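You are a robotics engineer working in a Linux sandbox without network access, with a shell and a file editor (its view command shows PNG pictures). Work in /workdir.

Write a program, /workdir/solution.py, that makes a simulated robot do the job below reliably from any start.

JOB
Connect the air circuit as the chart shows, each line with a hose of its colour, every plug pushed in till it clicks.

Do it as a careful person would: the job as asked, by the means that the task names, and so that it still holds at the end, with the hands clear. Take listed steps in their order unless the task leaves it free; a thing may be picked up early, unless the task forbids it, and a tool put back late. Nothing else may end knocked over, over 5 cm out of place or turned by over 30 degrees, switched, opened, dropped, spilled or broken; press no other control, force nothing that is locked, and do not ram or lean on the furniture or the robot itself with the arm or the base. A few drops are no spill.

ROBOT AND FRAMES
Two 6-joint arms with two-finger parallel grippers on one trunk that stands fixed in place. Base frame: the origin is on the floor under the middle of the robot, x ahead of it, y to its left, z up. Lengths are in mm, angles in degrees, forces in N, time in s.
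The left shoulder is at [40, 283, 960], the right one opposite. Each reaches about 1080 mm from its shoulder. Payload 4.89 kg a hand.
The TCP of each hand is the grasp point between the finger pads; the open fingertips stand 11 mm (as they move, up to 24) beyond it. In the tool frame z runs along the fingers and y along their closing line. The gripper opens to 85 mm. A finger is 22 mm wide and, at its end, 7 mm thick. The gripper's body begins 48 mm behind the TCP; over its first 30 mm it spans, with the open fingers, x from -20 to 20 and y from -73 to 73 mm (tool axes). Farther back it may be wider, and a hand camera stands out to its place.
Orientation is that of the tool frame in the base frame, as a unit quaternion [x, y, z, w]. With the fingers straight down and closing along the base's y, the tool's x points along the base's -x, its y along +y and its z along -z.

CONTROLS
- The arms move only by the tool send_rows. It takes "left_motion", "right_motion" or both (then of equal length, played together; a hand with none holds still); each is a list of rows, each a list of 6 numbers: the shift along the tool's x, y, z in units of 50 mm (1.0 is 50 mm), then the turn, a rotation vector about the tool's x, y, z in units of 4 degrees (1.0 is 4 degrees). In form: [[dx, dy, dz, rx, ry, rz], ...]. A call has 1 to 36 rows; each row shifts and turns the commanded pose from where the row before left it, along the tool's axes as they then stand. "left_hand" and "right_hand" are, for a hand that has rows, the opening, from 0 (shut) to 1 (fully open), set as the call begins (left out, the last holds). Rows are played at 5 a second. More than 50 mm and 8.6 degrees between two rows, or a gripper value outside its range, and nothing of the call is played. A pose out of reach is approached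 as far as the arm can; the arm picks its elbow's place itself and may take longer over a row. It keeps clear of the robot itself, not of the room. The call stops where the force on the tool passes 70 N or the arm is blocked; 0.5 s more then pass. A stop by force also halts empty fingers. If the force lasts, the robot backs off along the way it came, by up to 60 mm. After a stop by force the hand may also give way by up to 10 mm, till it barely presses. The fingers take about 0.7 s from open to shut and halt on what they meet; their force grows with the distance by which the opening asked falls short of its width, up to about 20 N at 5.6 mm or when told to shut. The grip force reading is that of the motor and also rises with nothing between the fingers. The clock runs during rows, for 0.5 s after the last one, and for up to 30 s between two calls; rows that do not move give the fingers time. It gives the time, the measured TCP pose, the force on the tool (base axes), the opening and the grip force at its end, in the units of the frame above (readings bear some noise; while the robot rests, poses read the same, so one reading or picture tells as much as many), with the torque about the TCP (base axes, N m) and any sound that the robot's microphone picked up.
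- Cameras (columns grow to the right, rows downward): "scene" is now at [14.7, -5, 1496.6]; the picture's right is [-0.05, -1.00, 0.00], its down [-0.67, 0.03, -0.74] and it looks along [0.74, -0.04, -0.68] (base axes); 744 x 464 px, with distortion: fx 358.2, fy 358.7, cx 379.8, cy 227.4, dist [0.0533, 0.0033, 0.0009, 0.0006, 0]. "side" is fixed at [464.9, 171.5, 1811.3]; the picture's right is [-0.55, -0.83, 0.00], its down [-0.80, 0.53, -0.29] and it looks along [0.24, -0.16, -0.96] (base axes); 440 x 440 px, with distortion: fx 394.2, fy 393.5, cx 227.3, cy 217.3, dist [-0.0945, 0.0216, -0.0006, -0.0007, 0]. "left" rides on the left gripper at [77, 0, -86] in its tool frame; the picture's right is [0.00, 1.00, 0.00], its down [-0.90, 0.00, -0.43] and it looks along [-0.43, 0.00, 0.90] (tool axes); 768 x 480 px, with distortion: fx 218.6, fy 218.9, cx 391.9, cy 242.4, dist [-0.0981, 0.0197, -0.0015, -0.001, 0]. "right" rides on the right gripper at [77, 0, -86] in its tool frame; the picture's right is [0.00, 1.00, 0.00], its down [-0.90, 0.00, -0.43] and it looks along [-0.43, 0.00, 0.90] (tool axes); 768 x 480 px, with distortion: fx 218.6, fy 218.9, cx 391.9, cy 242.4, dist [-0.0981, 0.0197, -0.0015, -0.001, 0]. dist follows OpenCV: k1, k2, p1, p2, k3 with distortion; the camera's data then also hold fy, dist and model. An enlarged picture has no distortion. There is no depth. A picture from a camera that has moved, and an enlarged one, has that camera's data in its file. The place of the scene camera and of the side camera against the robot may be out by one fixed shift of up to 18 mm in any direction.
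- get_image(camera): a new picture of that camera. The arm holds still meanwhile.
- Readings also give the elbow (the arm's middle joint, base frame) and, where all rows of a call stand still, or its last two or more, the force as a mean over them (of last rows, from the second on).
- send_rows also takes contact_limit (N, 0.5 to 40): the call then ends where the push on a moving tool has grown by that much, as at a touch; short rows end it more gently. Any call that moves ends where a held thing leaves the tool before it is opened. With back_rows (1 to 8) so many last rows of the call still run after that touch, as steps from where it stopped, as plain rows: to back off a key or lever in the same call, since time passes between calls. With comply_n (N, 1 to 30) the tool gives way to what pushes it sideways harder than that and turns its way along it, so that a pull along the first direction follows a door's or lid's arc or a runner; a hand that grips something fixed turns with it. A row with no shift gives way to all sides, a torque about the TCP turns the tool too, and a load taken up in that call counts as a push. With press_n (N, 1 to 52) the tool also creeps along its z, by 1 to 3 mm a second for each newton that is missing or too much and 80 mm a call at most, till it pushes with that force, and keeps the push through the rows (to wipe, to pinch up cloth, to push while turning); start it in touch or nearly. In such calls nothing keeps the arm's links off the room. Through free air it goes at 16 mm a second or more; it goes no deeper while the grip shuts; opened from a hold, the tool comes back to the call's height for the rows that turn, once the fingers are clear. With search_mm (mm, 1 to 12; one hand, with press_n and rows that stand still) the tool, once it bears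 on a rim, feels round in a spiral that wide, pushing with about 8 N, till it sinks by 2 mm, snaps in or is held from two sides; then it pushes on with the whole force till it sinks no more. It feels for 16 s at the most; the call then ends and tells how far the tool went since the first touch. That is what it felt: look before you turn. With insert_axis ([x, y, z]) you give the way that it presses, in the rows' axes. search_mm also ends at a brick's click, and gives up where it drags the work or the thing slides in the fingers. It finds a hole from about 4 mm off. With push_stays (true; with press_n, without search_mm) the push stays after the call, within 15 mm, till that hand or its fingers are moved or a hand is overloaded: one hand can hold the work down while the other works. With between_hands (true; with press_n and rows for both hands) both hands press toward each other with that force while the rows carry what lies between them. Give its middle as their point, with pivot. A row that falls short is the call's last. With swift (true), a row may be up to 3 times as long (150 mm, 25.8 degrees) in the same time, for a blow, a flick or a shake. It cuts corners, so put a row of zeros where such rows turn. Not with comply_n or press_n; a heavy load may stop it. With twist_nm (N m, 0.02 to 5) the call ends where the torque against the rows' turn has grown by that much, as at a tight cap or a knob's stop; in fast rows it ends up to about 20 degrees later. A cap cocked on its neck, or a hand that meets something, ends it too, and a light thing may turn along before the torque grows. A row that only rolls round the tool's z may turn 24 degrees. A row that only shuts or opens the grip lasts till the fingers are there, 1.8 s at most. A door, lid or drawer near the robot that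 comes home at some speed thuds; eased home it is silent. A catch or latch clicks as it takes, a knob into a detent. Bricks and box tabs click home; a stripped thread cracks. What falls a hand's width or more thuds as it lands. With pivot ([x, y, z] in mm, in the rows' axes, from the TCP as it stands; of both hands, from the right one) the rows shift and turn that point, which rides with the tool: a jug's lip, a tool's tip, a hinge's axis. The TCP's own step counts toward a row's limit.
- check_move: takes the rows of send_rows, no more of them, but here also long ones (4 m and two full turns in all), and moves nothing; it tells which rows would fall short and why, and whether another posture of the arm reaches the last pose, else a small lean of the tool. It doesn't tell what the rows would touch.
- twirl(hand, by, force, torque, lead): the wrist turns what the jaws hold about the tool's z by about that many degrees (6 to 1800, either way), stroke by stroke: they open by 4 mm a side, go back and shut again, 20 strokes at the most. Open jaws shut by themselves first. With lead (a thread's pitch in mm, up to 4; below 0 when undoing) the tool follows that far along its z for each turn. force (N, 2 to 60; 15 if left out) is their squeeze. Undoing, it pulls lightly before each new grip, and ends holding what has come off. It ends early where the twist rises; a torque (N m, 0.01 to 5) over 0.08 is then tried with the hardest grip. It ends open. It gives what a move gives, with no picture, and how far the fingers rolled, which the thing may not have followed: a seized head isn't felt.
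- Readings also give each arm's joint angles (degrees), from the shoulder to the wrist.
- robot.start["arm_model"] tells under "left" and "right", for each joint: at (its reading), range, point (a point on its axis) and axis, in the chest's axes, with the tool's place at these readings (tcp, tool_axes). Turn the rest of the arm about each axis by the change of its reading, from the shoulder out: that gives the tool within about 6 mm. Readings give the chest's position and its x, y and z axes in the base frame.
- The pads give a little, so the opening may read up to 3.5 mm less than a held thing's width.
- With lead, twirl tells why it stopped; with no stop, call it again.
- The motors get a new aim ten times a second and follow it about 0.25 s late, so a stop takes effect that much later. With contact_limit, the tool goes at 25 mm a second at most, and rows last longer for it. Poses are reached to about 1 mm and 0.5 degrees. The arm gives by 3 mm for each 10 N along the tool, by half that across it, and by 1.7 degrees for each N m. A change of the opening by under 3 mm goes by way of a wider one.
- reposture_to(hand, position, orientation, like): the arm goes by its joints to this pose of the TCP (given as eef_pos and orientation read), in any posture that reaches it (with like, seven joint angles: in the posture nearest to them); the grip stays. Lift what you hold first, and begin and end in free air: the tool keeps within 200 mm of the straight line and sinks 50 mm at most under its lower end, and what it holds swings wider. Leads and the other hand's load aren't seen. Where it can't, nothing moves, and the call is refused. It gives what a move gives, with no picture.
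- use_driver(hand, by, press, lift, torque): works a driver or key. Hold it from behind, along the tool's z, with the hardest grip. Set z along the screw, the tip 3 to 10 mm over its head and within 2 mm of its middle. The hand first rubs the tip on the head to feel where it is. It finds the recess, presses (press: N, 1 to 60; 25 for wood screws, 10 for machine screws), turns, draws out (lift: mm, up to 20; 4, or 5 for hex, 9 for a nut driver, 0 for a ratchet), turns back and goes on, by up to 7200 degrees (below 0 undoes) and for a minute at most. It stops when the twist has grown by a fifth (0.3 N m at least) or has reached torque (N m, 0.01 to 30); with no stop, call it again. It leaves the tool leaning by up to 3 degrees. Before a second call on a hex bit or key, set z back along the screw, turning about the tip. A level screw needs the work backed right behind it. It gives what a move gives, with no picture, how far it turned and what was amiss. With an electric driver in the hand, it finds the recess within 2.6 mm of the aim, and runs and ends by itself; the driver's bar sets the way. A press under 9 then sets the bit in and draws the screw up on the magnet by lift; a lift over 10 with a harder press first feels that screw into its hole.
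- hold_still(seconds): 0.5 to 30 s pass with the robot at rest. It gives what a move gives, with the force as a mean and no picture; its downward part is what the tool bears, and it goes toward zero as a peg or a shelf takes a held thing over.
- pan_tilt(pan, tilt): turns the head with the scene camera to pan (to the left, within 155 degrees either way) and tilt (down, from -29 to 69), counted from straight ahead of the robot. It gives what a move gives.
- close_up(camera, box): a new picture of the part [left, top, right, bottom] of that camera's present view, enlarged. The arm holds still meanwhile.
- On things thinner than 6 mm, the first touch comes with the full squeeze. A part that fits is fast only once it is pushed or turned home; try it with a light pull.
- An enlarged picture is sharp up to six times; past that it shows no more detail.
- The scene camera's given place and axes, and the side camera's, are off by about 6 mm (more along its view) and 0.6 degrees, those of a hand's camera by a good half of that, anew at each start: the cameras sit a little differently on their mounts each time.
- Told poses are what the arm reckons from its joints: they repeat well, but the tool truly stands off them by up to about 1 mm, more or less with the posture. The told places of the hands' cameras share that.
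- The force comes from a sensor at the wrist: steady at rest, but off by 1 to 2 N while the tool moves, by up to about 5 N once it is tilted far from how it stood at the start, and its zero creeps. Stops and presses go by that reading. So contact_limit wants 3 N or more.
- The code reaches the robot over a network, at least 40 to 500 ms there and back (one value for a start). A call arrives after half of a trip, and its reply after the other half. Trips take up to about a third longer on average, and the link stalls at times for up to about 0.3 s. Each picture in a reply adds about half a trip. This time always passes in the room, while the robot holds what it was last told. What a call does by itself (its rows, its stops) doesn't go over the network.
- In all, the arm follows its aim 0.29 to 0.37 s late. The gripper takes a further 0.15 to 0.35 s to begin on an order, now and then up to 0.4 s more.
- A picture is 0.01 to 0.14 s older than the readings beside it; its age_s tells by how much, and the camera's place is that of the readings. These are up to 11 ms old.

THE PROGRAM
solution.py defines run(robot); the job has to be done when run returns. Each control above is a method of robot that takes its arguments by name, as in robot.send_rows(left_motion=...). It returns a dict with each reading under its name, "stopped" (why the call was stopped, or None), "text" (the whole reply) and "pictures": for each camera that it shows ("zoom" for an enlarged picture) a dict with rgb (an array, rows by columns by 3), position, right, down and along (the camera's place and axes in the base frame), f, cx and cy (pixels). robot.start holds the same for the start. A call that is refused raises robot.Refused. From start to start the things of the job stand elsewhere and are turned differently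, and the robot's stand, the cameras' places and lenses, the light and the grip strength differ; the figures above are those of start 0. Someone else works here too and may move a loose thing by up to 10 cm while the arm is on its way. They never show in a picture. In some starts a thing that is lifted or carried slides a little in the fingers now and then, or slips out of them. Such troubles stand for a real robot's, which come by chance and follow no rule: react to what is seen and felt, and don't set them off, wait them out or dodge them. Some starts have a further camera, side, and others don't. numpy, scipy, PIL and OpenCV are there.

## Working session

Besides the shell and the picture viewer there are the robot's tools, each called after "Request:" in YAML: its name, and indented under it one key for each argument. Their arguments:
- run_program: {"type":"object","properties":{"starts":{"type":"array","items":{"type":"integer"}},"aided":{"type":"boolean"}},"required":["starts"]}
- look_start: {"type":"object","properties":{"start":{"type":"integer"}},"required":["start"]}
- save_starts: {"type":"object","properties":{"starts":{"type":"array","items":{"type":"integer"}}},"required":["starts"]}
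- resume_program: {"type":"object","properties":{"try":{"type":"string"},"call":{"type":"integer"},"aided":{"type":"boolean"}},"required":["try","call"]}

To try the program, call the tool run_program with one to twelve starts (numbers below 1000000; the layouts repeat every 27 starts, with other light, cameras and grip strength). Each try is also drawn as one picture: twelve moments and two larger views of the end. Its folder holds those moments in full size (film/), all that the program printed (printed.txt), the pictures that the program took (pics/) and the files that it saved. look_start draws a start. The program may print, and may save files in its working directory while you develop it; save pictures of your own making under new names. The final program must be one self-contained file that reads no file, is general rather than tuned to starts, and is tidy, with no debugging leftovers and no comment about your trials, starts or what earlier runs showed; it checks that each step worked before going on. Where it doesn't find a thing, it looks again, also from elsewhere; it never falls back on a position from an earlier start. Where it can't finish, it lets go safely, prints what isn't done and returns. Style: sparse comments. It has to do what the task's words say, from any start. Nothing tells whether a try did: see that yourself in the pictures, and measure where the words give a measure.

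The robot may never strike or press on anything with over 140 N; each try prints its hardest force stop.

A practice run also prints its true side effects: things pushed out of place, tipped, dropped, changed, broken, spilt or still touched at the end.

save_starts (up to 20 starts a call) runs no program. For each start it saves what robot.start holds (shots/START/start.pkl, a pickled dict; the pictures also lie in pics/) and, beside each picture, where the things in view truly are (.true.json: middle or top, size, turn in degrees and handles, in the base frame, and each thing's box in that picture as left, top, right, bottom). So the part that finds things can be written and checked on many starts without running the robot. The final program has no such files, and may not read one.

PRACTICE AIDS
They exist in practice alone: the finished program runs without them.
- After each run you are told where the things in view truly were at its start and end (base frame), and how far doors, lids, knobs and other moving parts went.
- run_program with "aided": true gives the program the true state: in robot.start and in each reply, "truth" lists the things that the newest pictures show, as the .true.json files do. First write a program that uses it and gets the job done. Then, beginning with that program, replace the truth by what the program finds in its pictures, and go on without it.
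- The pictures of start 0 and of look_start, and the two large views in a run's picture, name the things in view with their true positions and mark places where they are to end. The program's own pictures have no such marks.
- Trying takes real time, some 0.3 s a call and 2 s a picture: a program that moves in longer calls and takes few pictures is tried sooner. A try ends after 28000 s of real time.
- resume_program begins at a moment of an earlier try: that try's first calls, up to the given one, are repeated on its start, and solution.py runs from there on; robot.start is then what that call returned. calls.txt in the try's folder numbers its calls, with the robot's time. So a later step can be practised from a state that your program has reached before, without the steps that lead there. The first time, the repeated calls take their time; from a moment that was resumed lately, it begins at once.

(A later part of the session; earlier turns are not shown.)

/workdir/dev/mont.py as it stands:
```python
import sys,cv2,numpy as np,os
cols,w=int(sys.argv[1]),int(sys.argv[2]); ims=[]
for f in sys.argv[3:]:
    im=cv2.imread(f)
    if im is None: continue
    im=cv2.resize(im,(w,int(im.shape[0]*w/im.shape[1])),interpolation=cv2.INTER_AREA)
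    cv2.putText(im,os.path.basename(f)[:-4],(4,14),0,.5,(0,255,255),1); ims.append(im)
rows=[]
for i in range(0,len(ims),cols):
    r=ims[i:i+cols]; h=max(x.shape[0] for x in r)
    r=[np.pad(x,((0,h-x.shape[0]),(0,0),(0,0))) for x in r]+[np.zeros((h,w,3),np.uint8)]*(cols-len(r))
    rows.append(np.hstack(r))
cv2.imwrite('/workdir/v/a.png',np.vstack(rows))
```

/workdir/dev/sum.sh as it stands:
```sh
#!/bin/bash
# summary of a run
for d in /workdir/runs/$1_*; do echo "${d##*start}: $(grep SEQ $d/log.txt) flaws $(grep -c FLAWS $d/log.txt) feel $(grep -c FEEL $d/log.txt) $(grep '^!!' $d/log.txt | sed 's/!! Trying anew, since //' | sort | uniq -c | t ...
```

Request:
run_program:
  starts: [1000,2027,3000,4055,5002,6002,7029,8110,9002,10813,12164,13517]

```text
start 1000: the program ran to its end; ended at 668 s after 276 calls; force stops 0; side effects: none; picture: runs/015_start1000/film.png
truly, at the start (base frame, mm): air hose middle [624.0, -177.0, 744.0]; hose plug middle [625.0, -4.0, 747.0], turned -1.0 degrees; hose plug middle [621.0, -351.0, 747.0], turned 179.0 degrees; air hose middle [752.0, 273.0, 744.0]; hose plug middle [724.0, 443.0, 747.0], turned 15.0 degrees; hose plug middle [745.0, 101.0, 747.0], turned 171.0 degrees; air hose middle [820.0, 164.0, 744.0]; hose plug middle [833.0, 337.0, 747.0], turned -5.0 degrees; hose plug middle [804.0, -9.0, 747.0], turned 175.0 degrees; air hose middle [730.0, 210.0, 744.0]; hose plug middle [762.0, 381.0, 747.0], turned -12.0 degrees; hose plug middle [706.0, 38.0, 747.0], turned 170.0 degrees; air hose middle [696.0, -237.0, 744.0]; hose plug middle [719.0, -65.0, 747.0], turned -8.0 degrees; hose plug middle [671.0, -409.0, 747.0], turned 172.0 degrees
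truly, at the end (base frame, mm): air hose middle [752.0, 14.0, 768.0]; hose plug middle [842.0, 80.0, 778.0], turned -90.0 degrees; hose plug middle [842.0, -50.0, 778.0], turned -90.0 degrees; air hose middle [752.0, 183.0, 767.0]; hose plug middle [843.0, 250.0, 778.0], turned -90.0 degrees; hose plug middle [842.0, 120.0, 778.0], turned -90.0 degrees; air hose middle [769.0, 99.0, 768.0]; hose plug middle [842.0, 209.0, 778.0], turned -89.0 degrees; hose plug middle [842.0, -10.0, 778.0], turned -91.0 degrees; air hose middle [752.0, -154.0, 768.0]; hose plug middle [842.0, -90.0, 778.0], turned -90.0 degrees; hose plug middle [842.0, -220.0, 778.0], turned -90.0 degrees; air hose middle [761.0, -225.0, 766.0]; hose plug middle [842.0, -130.0, 778.0], turned -90.0 degrees; hose plug middle [842.0, -320.0, 778.0], turned -91.0 degrees

start 2027: the program ran to its end; ended at 749 s after 294 calls; force stops 0; side effects: none; picture: runs/015_start2027/film.png
truly, at the start (base frame, mm): air hose middle [799.0, -297.0, 744.0]; hose plug middle [774.0, -126.0, 747.0], turned 8.0 degrees; hose plug middle [822.0, -469.0, 747.0], turned -172.0 degrees; air hose middle [638.0, 139.0, 744.0]; hose plug middle [618.0, 311.0, 747.0], turned 7.0 degrees; hose plug middle [661.0, -33.0, 747.0], turned -173.0 degrees; air hose middle [843.0, 268.0, 744.0]; hose plug middle [873.0, 439.0, 747.0], turned -10.0 degrees; hose plug middle [810.0, 98.0, 747.0], turned 170.0 degrees; air hose middle [697.0, 252.0, 744.0]; hose plug middle [700.0, 426.0, 747.0], turned -1.0 degrees; hose plug middle [697.0, 79.0, 747.0], turned 179.0 degrees; air hose middle [634.0, -139.0, 744.0]; hose plug middle [620.0, 34.0, 747.0], turned 4.0 degrees; hose plug middle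 [646.0, -312.0, 747.0], turned -176.0 degrees
truly, at the end (base frame, mm): air hose middle [752.0, 233.0, 770.0]; hose plug middle [842.0, 300.0, 778.0], turned -90.0 degrees; hose plug middle [842.0, 170.0, 778.0], turned -90.0 degrees; air hose middle [752.0, 64.0, 767.0]; hose plug middle [842.0, 130.0, 778.0], turned -90.0 degrees; hose plug middle [842.0, 0.0, 778.0], turned -90.0 degrees; air hose middle [769.0, 149.0, 769.0]; hose plug middle [842.0, 260.0, 778.0], turned -90.0 degrees; hose plug middle [842.0, 40.0, 778.0], turned -91.0 degrees; air hose middle [759.0, -175.0, 770.0]; hose plug middle [842.0, -80.0, 778.0], turned -90.0 degrees; hose plug middle [842.0, -270.0, 778.0], turned -90.0 degrees; air hose middle [752.0, -104.0, 765.0]; hose plug middle [842.0, -40.0, 777.0], turned -90.0 degrees; hose plug middle [842.0, -170.0, 778.0], turned -91.0 degrees

start 3000: the program ran to its end; ended at 840 s after 333 calls; force stops 0; side effects: none; picture: runs/015_start3000/film.png
truly, at the start (base frame, mm): air hose middle [704.0, -279.0, 744.0]; hose plug middle [698.0, -106.0, 749.0], turned -1.0 degrees; hose plug middle [700.0, -452.0, 747.0], turned 178.0 degrees; air hose middle [654.0, 140.0, 744.0]; hose plug middle [668.0, 312.0, 747.0], turned -4.0 degrees; hose plug middle [642.0, -34.0, 747.0], turned 176.0 degrees; air hose middle [854.0, 313.0, 744.0]; hose plug middle [889.0, 483.0, 747.0], turned -12.0 degrees; hose plug middle [816.0, 143.0, 747.0], turned 168.0 degrees; air hose middle [734.0, 151.0, 744.0]; hose plug middle [719.0, 318.0, 747.0], turned -6.0 degrees; hose plug middle [813.0, 2.0, 747.0], turned -141.0 degrees; air hose middle [709.0, -123.0, 744.0]; hose plug middle [667.0, 45.0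, 747.0], turned 10.0 degrees; hose plug middle [760.0, -289.0, 747.0], turned -162.0 degrees
truly, at the end (base frame, mm): air hose middle [752.0, 64.0, 769.0]; hose plug middle [842.0, 130.0, 778.0], turned -90.0 degrees; hose plug middle [842.0, 0.0, 778.0], turned -90.0 degrees; air hose middle [751.0, 234.0, 768.0]; hose plug middle [842.0, 300.0, 778.0], turned -90.0 degrees; hose plug middle [842.0, 170.0, 778.0], turned -90.0 degrees; air hose middle [769.0, 149.0, 768.0]; hose plug middle [842.0, 260.0, 778.0], turned -90.0 degrees; hose plug middle [842.0, 40.0, 778.0], turned -90.0 degrees; air hose middle [751.0, -105.0, 773.0]; hose plug middle [842.0, -40.0, 778.0], turned -90.0 degrees; hose plug middle [842.0, -170.0, 779.0], turned -91.0 degrees; air hose middle [759.0, -176.0, 773.0]; hose plug middle [842.0, -80.0, 778.0], turned 90.0 degrees; hose plug middle [842.0, -270.0, 778.0], turned 90.0 degrees

start 4055: the program ran to its end; ended at 565 s after 253 calls; force stops 0; side effects: none; picture: runs/015_start4055/film.png
truly, at the start (base frame, mm): air hose middle [807.0, -365.0, 744.0]; hose plug middle [819.0, -192.0, 747.0], turned -5.0 degrees; hose plug middle [792.0, -538.0, 747.0], turned 176.0 degrees; air hose middle [632.0, 150.0, 745.0]; hose plug middle [647.0, 323.0, 747.0], turned -4.0 degrees; hose plug middle [600.0, -19.0, 748.0], turned 160.0 degrees; air hose middle [820.0, 73.0, 744.0]; hose plug middle [826.0, 247.0, 747.0], turned -3.0 degrees; hose plug middle [811.0, -100.0, 747.0], turned 178.0 degrees; air hose middle [625.0, 69.0, 744.0]; hose plug middle [622.0, 243.0, 747.0], turned 2.0 degrees; hose plug middle [634.0, -104.0, 747.0], turned -179.0 degrees; air hose middle [648.0, -209.0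, 744.0]; hose plug middle [675.0, -38.0, 747.0], turned -10.0 degrees; hose plug middle [617.0, -380.0, 747.0], turned 170.0 degrees
truly, at the end (base frame, mm): air hose middle [752.0, -36.0, 770.0]; hose plug middle [842.0, 30.0, 778.0], turned -90.0 degrees; hose plug middle [842.0, -100.0, 778.0], turned -90.0 degrees; air hose middle [751.0, 133.0, 769.0]; hose plug middle [842.0, 200.0, 778.0], turned -89.0 degrees; hose plug middle [842.0, 70.0, 778.0], turned -90.0 degrees; air hose middle [768.0, 49.0, 769.0]; hose plug middle [842.0, 160.0, 778.0], turned -89.0 degrees; hose plug middle [842.0, -60.0, 778.0], turned -90.0 degrees; air hose middle [752.0, -205.0, 767.0]; hose plug middle [842.0, -140.0, 778.0], turned -90.0 degrees; hose plug middle [842.0, -270.0, 778.0], turned -90.0 degrees; air hose middle [760.0, -275.0, 771.0]; hose plug middle [842.0, -180.0, 778.0], turned -90.0 degrees; hose plug middle [842.0, -370.0, 778.0], turned -90.0 degrees

start 5002: the program ran to its end; ended at 824 s after 352 calls; force stops 0; side effects: none; picture: runs/015_start5002/film.png
truly, at the start (base frame, mm): air hose middle [789.0, -380.0, 744.0]; hose plug middle [785.0, -206.0, 747.0], turned 1.0 degrees; hose plug middle [789.0, -553.0, 747.0], turned -179.0 degrees; air hose middle [695.0, 108.0, 744.0]; hose plug middle [678.0, 280.0, 747.0], turned 6.0 degrees; hose plug middle [714.0, -65.0, 747.0], turned -174.0 degrees; air hose middle [789.0, 236.0, 744.0]; hose plug middle [761.0, 407.0, 747.0], turned 10.0 degrees; hose plug middle [815.0, 65.0, 747.0], turned -169.0 degrees; air hose middle [812.0, 122.0, 744.0]; hose plug middle [837.0, 293.0, 747.0], turned -8.0 degrees; hose plug middle [790.0, -50.0, 747.0], turned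 172.0 degrees; air hose middle [711.0, -291.0, 744.0]; hose plug middle [753.0, -123.0, 747.0], turned -14.0 degrees; hose plug middle [667.0, -459.0, 747.0], turned 166.0 degrees
truly, at the end (base frame, mm): air hose middle [751.0, 12.0, 772.0]; hose plug middle [842.0, 79.0, 778.0], turned -89.0 degrees; hose plug middle [842.0, -50.0, 778.0], turned -91.0 degrees; air hose middle [752.0, 184.0, 764.0]; hose plug middle [843.0, 250.0, 778.0], turned -90.0 degrees; hose plug middle [842.0, 120.0, 778.0], turned -91.0 degrees; air hose middle [768.0, 99.0, 770.0]; hose plug middle [843.0, 210.0, 778.0], turned -90.0 degrees; hose plug middle [842.0, -10.0, 778.0], turned -91.0 degrees; air hose middle [759.0, -226.0, 777.0]; hose plug middle [842.0, -320.0, 778.0], turned 90.0 degrees; hose plug middle [842.0, -130.0, 778.0], turned 90.0 degrees; air hose middle [752.0, -156.0, 768.0]; hose plug middle [842.0, -90.0, 778.0], turned -90.0 degrees; hose plug middle [842.0, -220.0, 778.0], turned -90.0 degrees

start 6002: the program ran to its end; ended at 723 s after 298 calls; force stops 0; side effects: none; picture: runs/015_start6002/film.png
truly, at the start (base frame, mm): air hose middle [755.0, -313.0, 744.0]; hose plug middle [703.0, -147.0, 747.0], turned 17.0 degrees; hose plug middle [803.0, -479.0, 747.0], turned -163.0 degrees; air hose middle [609.0, 135.0, 744.0]; hose plug middle [608.0, 309.0, 747.0], turned 1.0 degrees; hose plug middle [612.0, -38.0, 747.0], turned -179.0 degrees; air hose middle [785.0, 158.0, 744.0]; hose plug middle [761.0, 330.0, 747.0], turned 7.0 degrees; hose plug middle [805.0, -14.0, 747.0], turned -173.0 degrees; air hose middle [711.0, 279.0, 744.0]; hose plug middle [701.0, 452.0, 747.0], turned 4.0 degrees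; hose plug middle [725.0, 106.0, 747.0], turned -176.0 degrees; air hose middle [730.0, -150.0, 744.0]; hose plug middle [688.0, 18.0, 747.0], turned 14.0 degrees; hose plug middle [769.0, -319.0, 747.0], turned -166.0 degrees
truly, at the end (base frame, mm): air hose middle [751.0, 64.0, 770.0]; hose plug middle [842.0, 130.0, 778.0], turned -90.0 degrees; hose plug middle [842.0, 0.0, 778.0], turned -91.0 degrees; air hose middle [752.0, 234.0, 769.0]; hose plug middle [843.0, 300.0, 778.0], turned -90.0 degrees; hose plug middle [842.0, 170.0, 778.0], turned -90.0 degrees; air hose middle [768.0, 149.0, 770.0]; hose plug middle [842.0, 259.0, 778.0], turned -89.0 degrees; hose plug middle [842.0, 40.0, 778.0], turned -91.0 degrees; air hose middle [759.0, -174.0, 769.0]; hose plug middle [842.0, -80.0, 778.0], turned -90.0 degrees; hose plug middle [841.0, -270.0, 778.0], turned -91.0 degrees; air hose middle [752.0, -106.0, 770.0]; hose plug middle [842.0, -40.0, 778.0], turned -90.0 degrees; hose plug middle [842.0, -170.0, 778.0], turned -90.0 degrees

start 7029: the program ran to its end; ended at 879 s after 357 calls; force stops 0; side effects: none; picture: runs/015_start7029/film.png
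truly, at the start (base frame, mm): air hose middle [793.0, -285.0, 745.0]; hose plug middle [812.0, -113.0, 747.0], turned -10.0 degrees; hose plug middle [792.0, -458.0, 747.0], turned -178.0 degrees; air hose middle [639.0, 162.0, 744.0]; hose plug middle [611.0, 333.0, 747.0], turned 10.0 degrees; hose plug middle [669.0, -9.0, 747.0], turned -170.0 degrees; air hose middle [751.0, 322.0, 744.0]; hose plug middle [753.0, 495.0, 747.0], turned -1.0 degrees; hose plug middle [745.0, 149.0, 747.0], turned 179.0 degrees; air hose middle [831.0, 192.0, 744.0]; hose plug middle [838.0, 366.0, 747.0], turned -2.0 degrees; hose plug middle [827.0, 19.0, 747.0], turned 178.0 degrees; air hose middle [830.0, -243.0, 744.0]; hose plug middle [789.0, -75.0, 747.0], turned 9.0 degrees; hose plug middle [868.0, -412.0, 747.0], turned -168.0 degrees
truly, at the end (base frame, mm): air hose middle [752.0, 285.0, 771.0]; hose plug middle [843.0, 350.0, 778.0], turned -92.0 degrees; hose plug middle [842.0, 220.0, 778.0], turned -85.0 degrees; air hose middle [752.0, 113.0, 765.0]; hose plug middle [843.0, 180.0, 778.0], turned -90.0 degrees; hose plug middle [842.0, 50.0, 778.0], turned -90.0 degrees; air hose middle [768.0, 200.0, 771.0]; hose plug middle [843.0, 310.0, 778.0], turned -90.0 degrees; hose plug middle [842.0, 90.0, 778.0], turned -91.0 degrees; air hose middle [760.0, -126.0, 777.0]; hose plug middle [842.0, -30.0, 778.0], turned 91.0 degrees; hose plug middle [842.0, -220.0, 778.0], turned 90.0 degrees; air hose middle [752.0, -55.0, 769.0]; hose plug middle [842.0, 10.0, 778.0], turned -90.0 degrees; hose plug middle [842.0, -120.0, 778.0], turned -91.0 degrees

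start 8110: the program ran to its end; ended at 1187 s after 505 calls; force stops 0; side effects: none; picture: runs/015_start8110/film.png
truly, at the start (base frame, mm): air hose middle [794.0, -278.0, 746.0]; hose plug middle [828.0, -108.0, 747.0], turned 167.0 degrees; hose plug middle [786.0, -451.0, 747.0], turned -1.0 degrees; air hose middle [754.0, 346.0, 744.0]; hose plug middle [726.0, 517.0, 747.0], turned 10.0 degrees; hose plug middle [785.0, 175.0, 747.0], turned -170.0 degrees; air hose middle [822.0, 207.0, 744.0]; hose plug middle [806.0, 380.0, 747.0], turned 5.0 degrees; hose plug middle [834.0, 34.0, 747.0], turned -175.0 degrees; air hose middle [653.0, 229.0, 744.0]; hose plug middle [629.0, 401.0, 747.0], turned 9.0 degrees; hose plug middle [681.0, 57.0, 747.0], turned -171.0 degrees; air hose middle [769.0, -162.0, 746.0]; hose plug middle [752.0, 9.0, 747.0], turned -3.0 degrees; hose plug middle [819.0, -327.0, 748.0], turned -157.0 degrees
truly, at the end (base frame, mm): air hose middle [752.0, 114.0, 769.0]; hose plug middle [842.0, 180.0, 778.0], turned -91.0 degrees; hose plug middle [842.0, 50.0, 778.0], turned -90.0 degrees; air hose middle [751.0, 283.0, 769.0]; hose plug middle [842.0, 350.0, 778.0], turned -90.0 degrees; hose plug middle [842.0, 220.0, 778.0], turned -90.0 degrees; air hose middle [769.0, 201.0, 769.0]; hose plug middle [843.0, 310.0, 778.0], turned -90.0 degrees; hose plug middle [843.0, 90.0, 778.0], turned -90.0 degrees; air hose middle [752.0, -55.0, 765.0]; hose plug middle [843.0, 10.0, 778.0], turned -90.0 degrees; hose plug middle [842.0, -120.0, 778.0], turned -90.0 degrees; air hose middle [767.0, -127.0, 777.0]; hose plug middle [842.0, -220.0, 778.0], turned 88.0 degrees; hose plug middle [842.0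, -30.0, 778.0], turned 91.0 degrees

start 9002: the program ran to its end; ended at 748 s after 329 calls; force stops 0; side effects: none; picture: runs/015_start9002/film.png
truly, at the start (base frame, mm): air hose middle [752.0, -210.0, 744.0]; hose plug middle [726.0, -39.0, 747.0], turned 8.0 degrees; hose plug middle [775.0, -382.0, 747.0], turned -172.0 degrees; air hose middle [647.0, 239.0, 744.0]; hose plug middle [623.0, 411.0, 747.0], turned 8.0 degrees; hose plug middle [674.0, 68.0, 747.0], turned -172.0 degrees; air hose middle [773.0, 344.0, 746.0]; hose plug middle [672.0, 482.0, 747.0], turned 45.0 degrees; hose plug middle [826.0, 183.0, 747.0], turned -171.0 degrees; air hose middle [765.0, 422.0, 744.0]; hose plug middle [780.0, 593.0, 747.0], turned 1.0 degrees; hose plug middle [771.0, 251.0, 747.0], turned -167.0 degrees; air hose middle [801.0, -92.0, 744.0]; hose plug middle [827.0, 80.0, 747.0], turned -9.0 degrees; hose plug middle [772.0, -263.0, 747.0], turned 171.0 degrees
truly, at the end (base frame, mm): air hose middle [751.0, 164.0, 768.0]; hose plug middle [842.0, 230.0, 778.0], turned -90.0 degrees; hose plug middle [842.0, 100.0, 778.0], turned -90.0 degrees; air hose middle [752.0, 334.0, 768.0]; hose plug middle [843.0, 400.0, 778.0], turned -90.0 degrees; hose plug middle [842.0, 270.0, 778.0], turned -90.0 degrees; air hose middle [768.0, 249.0, 776.0]; hose plug middle [842.0, 359.0, 778.0], turned 92.0 degrees; hose plug middle [843.0, 140.0, 778.0], turned 90.0 degrees; air hose middle [752.0, 3.0, 769.0]; hose plug middle [843.0, 60.0, 778.0], turned -90.0 degrees; hose plug middle [842.0, -70.0, 778.0], turned -92.0 degrees; air hose middle [760.0, -76.0, 768.0]; hose plug middle [842.0, 20.0, 778.0], turned -91.0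 degrees; hose plug middle [842.0, -170.0, 778.0], turned -90.0 degrees

start 10813: the program ran to its end; ended at 644 s after 266 calls; force stops 0; side effects: none; picture: runs/015_start10813/film.png
truly, at the start (base frame, mm): air hose middle [657.0, -122.0, 744.0]; hose plug middle [615.0, 46.0, 747.0], turned 14.0 degrees; hose plug middle [696.0, -292.0, 747.0], turned -166.0 degrees; air hose middle [663.0, 222.0, 744.0]; hose plug middle [671.0, 396.0, 747.0], turned -2.0 degrees; hose plug middle [658.0, 49.0, 747.0], turned 178.0 degrees; air hose middle [841.0, 409.0, 744.0]; hose plug middle [873.0, 579.0, 747.0], turned -11.0 degrees; hose plug middle [807.0, 239.0, 747.0], turned 169.0 degrees; air hose middle [738.0, 298.0, 744.0]; hose plug middle [800.0, 460.0, 747.0], turned -22.0 degrees; hose plug middle [693.0, 131.0, 747.0], turned 168.0 degrees; air hose middle [746.0, -162.0, 744.0]; hose plug middle [746.0, 12.0, 747.0], turned -1.0 degrees; hose plug middle [743.0, -335.0, 747.0], turned 179.0 degrees
truly, at the end (base frame, mm): air hose middle [752.0, 164.0, 769.0]; hose plug middle [843.0, 230.0, 778.0], turned -90.0 degrees; hose plug middle [842.0, 100.0, 778.0], turned -90.0 degrees; air hose middle [751.0, 334.0, 769.0]; hose plug middle [843.0, 400.0, 778.0], turned -90.0 degrees; hose plug middle [843.0, 270.0, 778.0], turned -90.0 degrees; air hose middle [769.0, 249.0, 769.0]; hose plug middle [843.0, 359.0, 778.0], turned -89.0 degrees; hose plug middle [842.0, 140.0, 778.0], turned -91.0 degrees; air hose middle [760.0, -74.0, 771.0]; hose plug middle [842.0, 20.0, 778.0], turned -90.0 degrees; hose plug middle [842.0, -170.0, 778.0], turned -91.0 degrees; air hose middle [753.0, -13.0, 766.0]; hose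 plug middle [842.0, 59.0, 778.0], turned -89.0 degrees; hose plug middle [842.0, -71.0, 778.0], turned -89.0 degrees

start 12164: the program ran to its end; ended at 79 s after 33 calls; force stops 0; side effects: none; picture: runs/015_start12164/film.png
truly, at the start (base frame, mm): air hose middle [700.0, -220.0, 744.0]; hose plug middle [680.0, -48.0, 747.0], turned 1.0 degrees; hose plug middle [717.0, -392.0, 747.0], turned 179.0 degrees; air hose middle [695.0, 310.0, 744.0]; hose plug middle [675.0, 482.0, 747.0], turned 8.0 degrees; hose plug middle [707.0, 137.0, 747.0], turned 180.0 degrees; air hose middle [789.0, 101.0, 745.0]; hose plug middle [802.0, 274.0, 747.0], turned -9.0 degrees; hose plug middle [802.0, -71.0, 747.0], turned -172.0 degrees; air hose middle [746.0, 214.0, 744.0]; hose plug middle [783.0, 383.0, 747.0], turned -11.0 degrees; hose plug middle [711.0, 44.0, 747.0], turned 168.0 degrees; air hose middle [735.0, -239.0, 746.0]; hose plug middle [757.0, -72.0, 747.0], turned 6.0 degrees; hose plug middle [650.0, -385.0, 747.0], turned 141.0 degrees
truly, at the end (base frame, mm): air hose middle [700.0, -220.0, 744.0]; hose plug middle [680.0, -48.0, 747.0], turned 1.0 degrees; hose plug middle [717.0, -392.0, 747.0], turned 179.0 degrees; air hose middle [695.0, 310.0, 744.0]; hose plug middle [675.0, 482.0, 747.0], turned 8.0 degrees; hose plug middle [707.0, 137.0, 747.0], turned 180.0 degrees; air hose middle [789.0, 101.0, 745.0]; hose plug middle [802.0, 274.0, 747.0], turned -9.0 degrees; hose plug middle [802.0, -71.0, 747.0], turned -172.0 degrees; air hose middle [746.0, 214.0, 744.0]; hose plug middle [783.0, 383.0, 747.0], turned -11.0 degrees; hose plug middle [711.0, 44.0, 747.0], turned 168.0 degrees; air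 hose middle [735.0, -239.0, 746.0]; hose plug middle [757.0, -72.0, 747.0], turned 6.0 degrees; hose plug middle [650.0, -385.0, 747.0], turned 141.0 degrees
Stopped, since not all ports were found within reach.
Not done: blue from START 1 to MANIFOLD A.
Not done: blue from MANIFOLD B to CONTROL 1.
Not done: yellow from START 2 to CONTROL 14.
Not done: red from CONTROL 4 to CYLINDER OUT.
Not done: red from CONTROL 2 to CYLINDER IN.

start 13517: the program ran to its end; ended at 547 s after 253 calls; force stops 0; side effects: none; picture: runs/015_start13517/film.png
truly, at the start (base frame, mm): air hose middle [692.0, -237.0, 744.0]; hose plug middle [713.0, -65.0, 747.0], turned -8.0 degrees; hose plug middle [667.0, -409.0, 747.0], turned 172.0 degrees; air hose middle [625.0, 206.0, 744.0]; hose plug middle [627.0, 379.0, 747.0], turned 0.0 degrees; hose plug middle [625.0, 32.0, 747.0], turned 180.0 degrees; air hose middle [821.0, 263.0, 744.0]; hose plug middle [857.0, 433.0, 747.0], turned -12.0 degrees; hose plug middle [782.0, 94.0, 747.0], turned 168.0 degrees; air hose middle [673.0, 130.0, 744.0]; hose plug middle [713.0, 299.0, 747.0], turned -13.0 degrees; hose plug middle [636.0, -39.0, 747.0], turned 167.0 degrees; air hose middle [794.0, -161.0, 744.0]; hose plug middle [796.0, 12.0, 747.0], turned -1.0 degrees; hose plug middle [791.0, -335.0, 747.0], turned 179.0 degrees
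truly, at the end (base frame, mm): air hose middle [752.0, 64.0, 768.0]; hose plug middle [843.0, 130.0, 778.0], turned -90.0 degrees; hose plug middle [842.0, 0.0, 778.0], turned -90.0 degrees; air hose middle [751.0, 234.0, 768.0]; hose plug middle [843.0, 300.0, 778.0], turned -90.0 degrees; hose plug middle [842.0, 170.0, 778.0], turned -90.0 degrees; air hose middle [769.0, 149.0, 769.0]; hose plug middle [842.0, 259.0, 778.0], turned -89.0 degrees; hose plug middle [842.0, 40.0, 778.0], turned -91.0 degrees; air hose middle [752.0, -106.0, 768.0]; hose plug middle [842.0, -40.0, 778.0], turned -90.0 degrees; hose plug middle [842.0, -170.0, 778.0], turned -90.0 degrees; air hose middle [761.0, -174.0, 768.0]; hose plug middle [842.0, -80.0, 778.0], turned -90.0 degrees; hose plug middle [842.0, -270.0, 778.0], turned -91.0 degrees
```

```bash
cd /workdir; dev/sum.sh 015; cat runs/015_start12164/log.txt; ls runs/015_start12164 runs/015_start12164/pics; grep -h rail runs/015_*/log.txt | cut -c1-330
```

```text
1000: [668] SEQ CCCgCsCCCCCC flaws 0 feel 1  
10813: [644] SEQ CCsCCCCCCCC flaws 0 feel 1  
12164: [78] SEQ  flaws 0 feel 0  1 !! Not done: blue from MANIFOLD B to CONTROL 1.; 1 !! Not done: blue from START 1 to MANIFOLD A.; 1 !! Not done: red from CONTROL 2 to CYLINDER IN.; 1 !! Not done: red from CONTROL 4 to CYLINDER OUT.; 1 !! Not done: yellow from START 2 to CONTROL 14.; 1 !! Stopped, since not all ports were found within reach.; 
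13517: [546] SEQ CCCCCCCCCC flaws 0 feel 1  
2027: [748] SEQ CCsCCsCCsCCCC flaws 0 feel 1  
3000: [840] SEQ shCCssCCCCsCCCC flaws 0 feel 2  
4055: [564] SEQ CCCCCCCCCC flaws 0 feel 0  
5002: [824] SEQ sCCCgCsCgCsCCCC flaws 9 feel 1  
6002: [723] SEQ ssCCCCsCCCCCC flaws 0 feel 2  
7029: [879] SEQ hshCCCCCCshCCsCC flaws 0 feel 1  
8110: [1187] SEQ sCCCChsCChhs!sC!ssCg!ggCsCC flaws 17 feel 0  1 another hose is in the fingers' way.; 1 the plug is not where it was seen.; 1 the plug sits badly in the fingers.;  1 heard: thud;
9002: [748] SEQ sCCCggCCChCCsCC flaws 0 feel 1  
!! Stopped, since not all ports were found within reach.
[78] SEQ 
!! Not done: blue from START 1 to MANIFOLD A.
!! Not done: blue from MANIFOLD B to CONTROL 1.
!! Not done: yellow from START 2 to CONTROL 14.
!! Not done: red from CONTROL 4 to CYLINDER OUT.
!! Not done: red from CONTROL 2 to CYLINDER IN.
runs/015_start12164:
calls.txt
film
film.png
h00_0013.jpg
h00_0018.jpg
h00_0022.jpg
h00_0026.jpg
h00_0031.jpg
h00_0041.jpg
h00_0046.jpg
h00_0050.jpg
h00_0054.jpg
h00_0059.jpg
h00_0064.jpg
h00_0067.jpg
h00_0072.jpg
log.txt
pics
printed.txt
solution.py

runs/015_start12164/pics:
000_left.json
000_left.png
000_right.json
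000_right.png
000_scene.json
000_scene.png
000_side.json
000_side.png
004_scene.json
004_scene.png
005_zoom.json
005_zoom.png
006_zoom.json
006_zoom.png
009_zoom.json
009_zoom.png
011_zoom.json
011_zoom.png
014_zoom.json
014_zoom.png
016_zoom.json
016_zoom.png
019_zoom.json
019_zoom.png
023_zoom.json
023_zoom.png
026_zoom.json
026_zoom.png
028_zoom.json
028_zoom.png
031_zoom.json
031_zoom.png
033_zoom.json
033_zoom.png
036_zoom.json
036_zoom.png
039_zoom.json
039_zoom.png
041_zoom.json
041_zoom.png
[42] rail [854.5 -70.  778.7   0. ] seen [865.4 -64.9 773.7   0.9] [('left', [0, 1, 2, 3, 4, 5, 6], array([ 0.4,  1.2, -0.3]), [array([854.8, -69.5, 778.4,   0.1]), array([854.5, -69.9, 778.4,   0. ])]), ('right', [2, 3, 4, 5, 6, 7, 8, 9], array([ 2.6, -2.7, -9.5]), [array([855.1, -70.3, 778.6,  -0.1]), array([854.4, -70.2, 779.
[40] rail [854.1  79.7 778.3   0. ] seen [859.9  81.  764.4   0.7] [('left', [0, 1, 2, 3, 4, 5, 6, 7, 8], array([ 3. , -0.9, -0.4]), [array([854.1,  79.7, 777.9,   0. ]), array([853.9,  79.8, 778.1,  -0. ]), array([854.4,  79.8, 778.1,  -0.1])]), ('right', [5, 6, 7, 8, 9], array([5.8, 0.4, 0.9]), [array([853.7,  79.6, 778.7,   0
[49] rail [853.6 -20.1 778.5   0.4] seen [853.1 -22.3 763.2   1.6] [('left', [0, 1, 2, 3, 4, 5, 6, 7], array([ 1.3,  1.3, -5.9]), [array([857.3, -20.2, 777.9,   1.4]), array([853.3, -20.4, 778.2,   0. ])]), ('right', [3, 4, 5, 6, 7, 8, 9], array([ 1.7, -1. , -7.3]), [array([854.6, -19.8, 778.6,  -0.1]), array([854.1, -20. , 778.
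[39] rail [853.9 -20.3 778.5  -0.1] seen [853.1 -28.3 782.9   1.1] [('left', [0, 1, 2, 3, 4, 5, 6, 7], array([ 0.4,  1.2, -2.6]), [array([853.9, -20.4, 778.4,  -0.1]), array([854.3, -20.4, 778.2,  -0.2])]), ('right', [3, 4, 5, 6, 7, 8, 9], array([ 0.7,  3.7, -2.7]), [array([854.1, -20.2, 778.6,  -0.2]), array([853.6, -20.2, 778.
[40] rail [853.8 -20.2 778.6  -0. ] seen [853.1 -10.3 763.6   1. ] [('left', [0, 1, 2, 3, 4, 5, 6, 7], array([ 5.1, -0.4, -6.7]), [array([854.7, -20.7, 778.8,   0.2]), array([853.9, -20.9, 778.8,  -0. ])]), ('right', [3, 4, 5, 6, 7, 8, 9], array([-1.3, -2.8, -3. ]), [array([853.8, -19.7, 778.7,  -0. ]), array([853.6, -19.7, 778.
[38] rail [ 854.3 -120.2  778.5    0.1] seen [ 853.9 -111.4  786.1    1.2] [('left', [0, 1, 2, 3, 4, 5, 6], array([ 1.8,  0.2, -4.7]), [array([ 853.2, -120.4,  778. ,   -0.1]), array([ 853.5, -120.4,  777.9,   -0.1])]), ('right', [2, 3, 4, 5, 6, 7, 8, 9], array([ 2.2, -3.6,  0.3]), [array([ 854.9, -120.2,  778.9,   -0. ]), array
[38] rail [853.5 -70.2 777.9  -0.1] seen [859.4 -61.  771.1  -0.2] [('left', [0, 1, 2, 3, 4, 5, 6, 7], array([-0.4,  1.6,  0. ]), [array([854.1, -70.3, 777.5,   0.1]), array([853.9, -69.9, 777.2,  -0.1])]), ('right', [3, 4, 5, 6, 7, 8, 9], array([-1. , -0.6,  4.3]), [array([852.9, -70.3, 778.5,   0.1]), array([853.1, -70.2, 778.
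[33] rail [853.9 -20.5 778.5  -0. ] seen [849.6  -2.6 762.7  -0.5] [('left', [0, 1, 2, 3, 4, 5, 6, 7], array([ 2.8,  0.6, -5.6]), [array([854. , -20.4, 778.7,   0. ]), array([853.9, -20.7, 778.7,  -0.1])]), ('right', [4, 5, 6, 7, 8, 9], array([ 0.2, -0.1, -3.3]), [array([853.5, -20.3, 778.5,   0. ]), array([853.9, -20.4, 778.3, 
[37] rail [853.8  30.2 778.    0. ] seen [864.   35.4 776.3   1. ] [('left', [0, 1, 2, 3, 4, 5, 6, 7, 8], array([-2.6, -0.5, -4.5]), [array([854.4,  30.7, 778. ,   0.2]), array([854. ,  30.5, 778. ,   0.1]), array([854.6,  30.7, 777.9,   0.1])]), ('right', [4, 5, 6, 7, 8, 9], array([-0.1, -3.5, -6.9]), [array([853.1,  29.6, 777.
[38] rail [853.1  30.3 777.5   0. ] seen [861.2  50.1 788.5   1. ] [('left', [0, 1, 2, 3, 4, 5, 6, 7, 8], array([-1. ,  1.7,  3.7]), [array([852.8,  29.9, 777.1,  -0.1]), array([853.1,  29.8, 777.1,  -0.2]), array([853.8,  30. , 776.9,  -0.2])]), ('right', [4, 5, 6, 7, 8, 9], array([ 0.9,  2. , -4.4]), [array([852.9,  30.7, 778.
[37] rail [854.1  79.1 777.8  -0.1] seen [851.5  75.9 776.   -0.1] [('left', [0, 1, 2, 3, 4, 5, 6, 7, 8], array([-0.3, -1.3,  0.1]), [array([854.3,  78.6, 777.3,  -0. ]), array([854.5,  78.6, 777.4,  -0.1]), array([854.7,  78.5, 777.2,  -0.2])]), ('right', [4, 5, 6, 7, 8, 9], array([ 2. ,  5.7, -9. ]), [array([853.5,  79.6, 778.
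```

```bash
cd /workdir; python3 dev/mont.py 3 560 runs/015_start12164/pics/005_zoom.png runs/015_start12164/h00_00{13,18,22,26,31,41,46,50,54,59,64,67,72}.jpg
```

```text
(no output)
```

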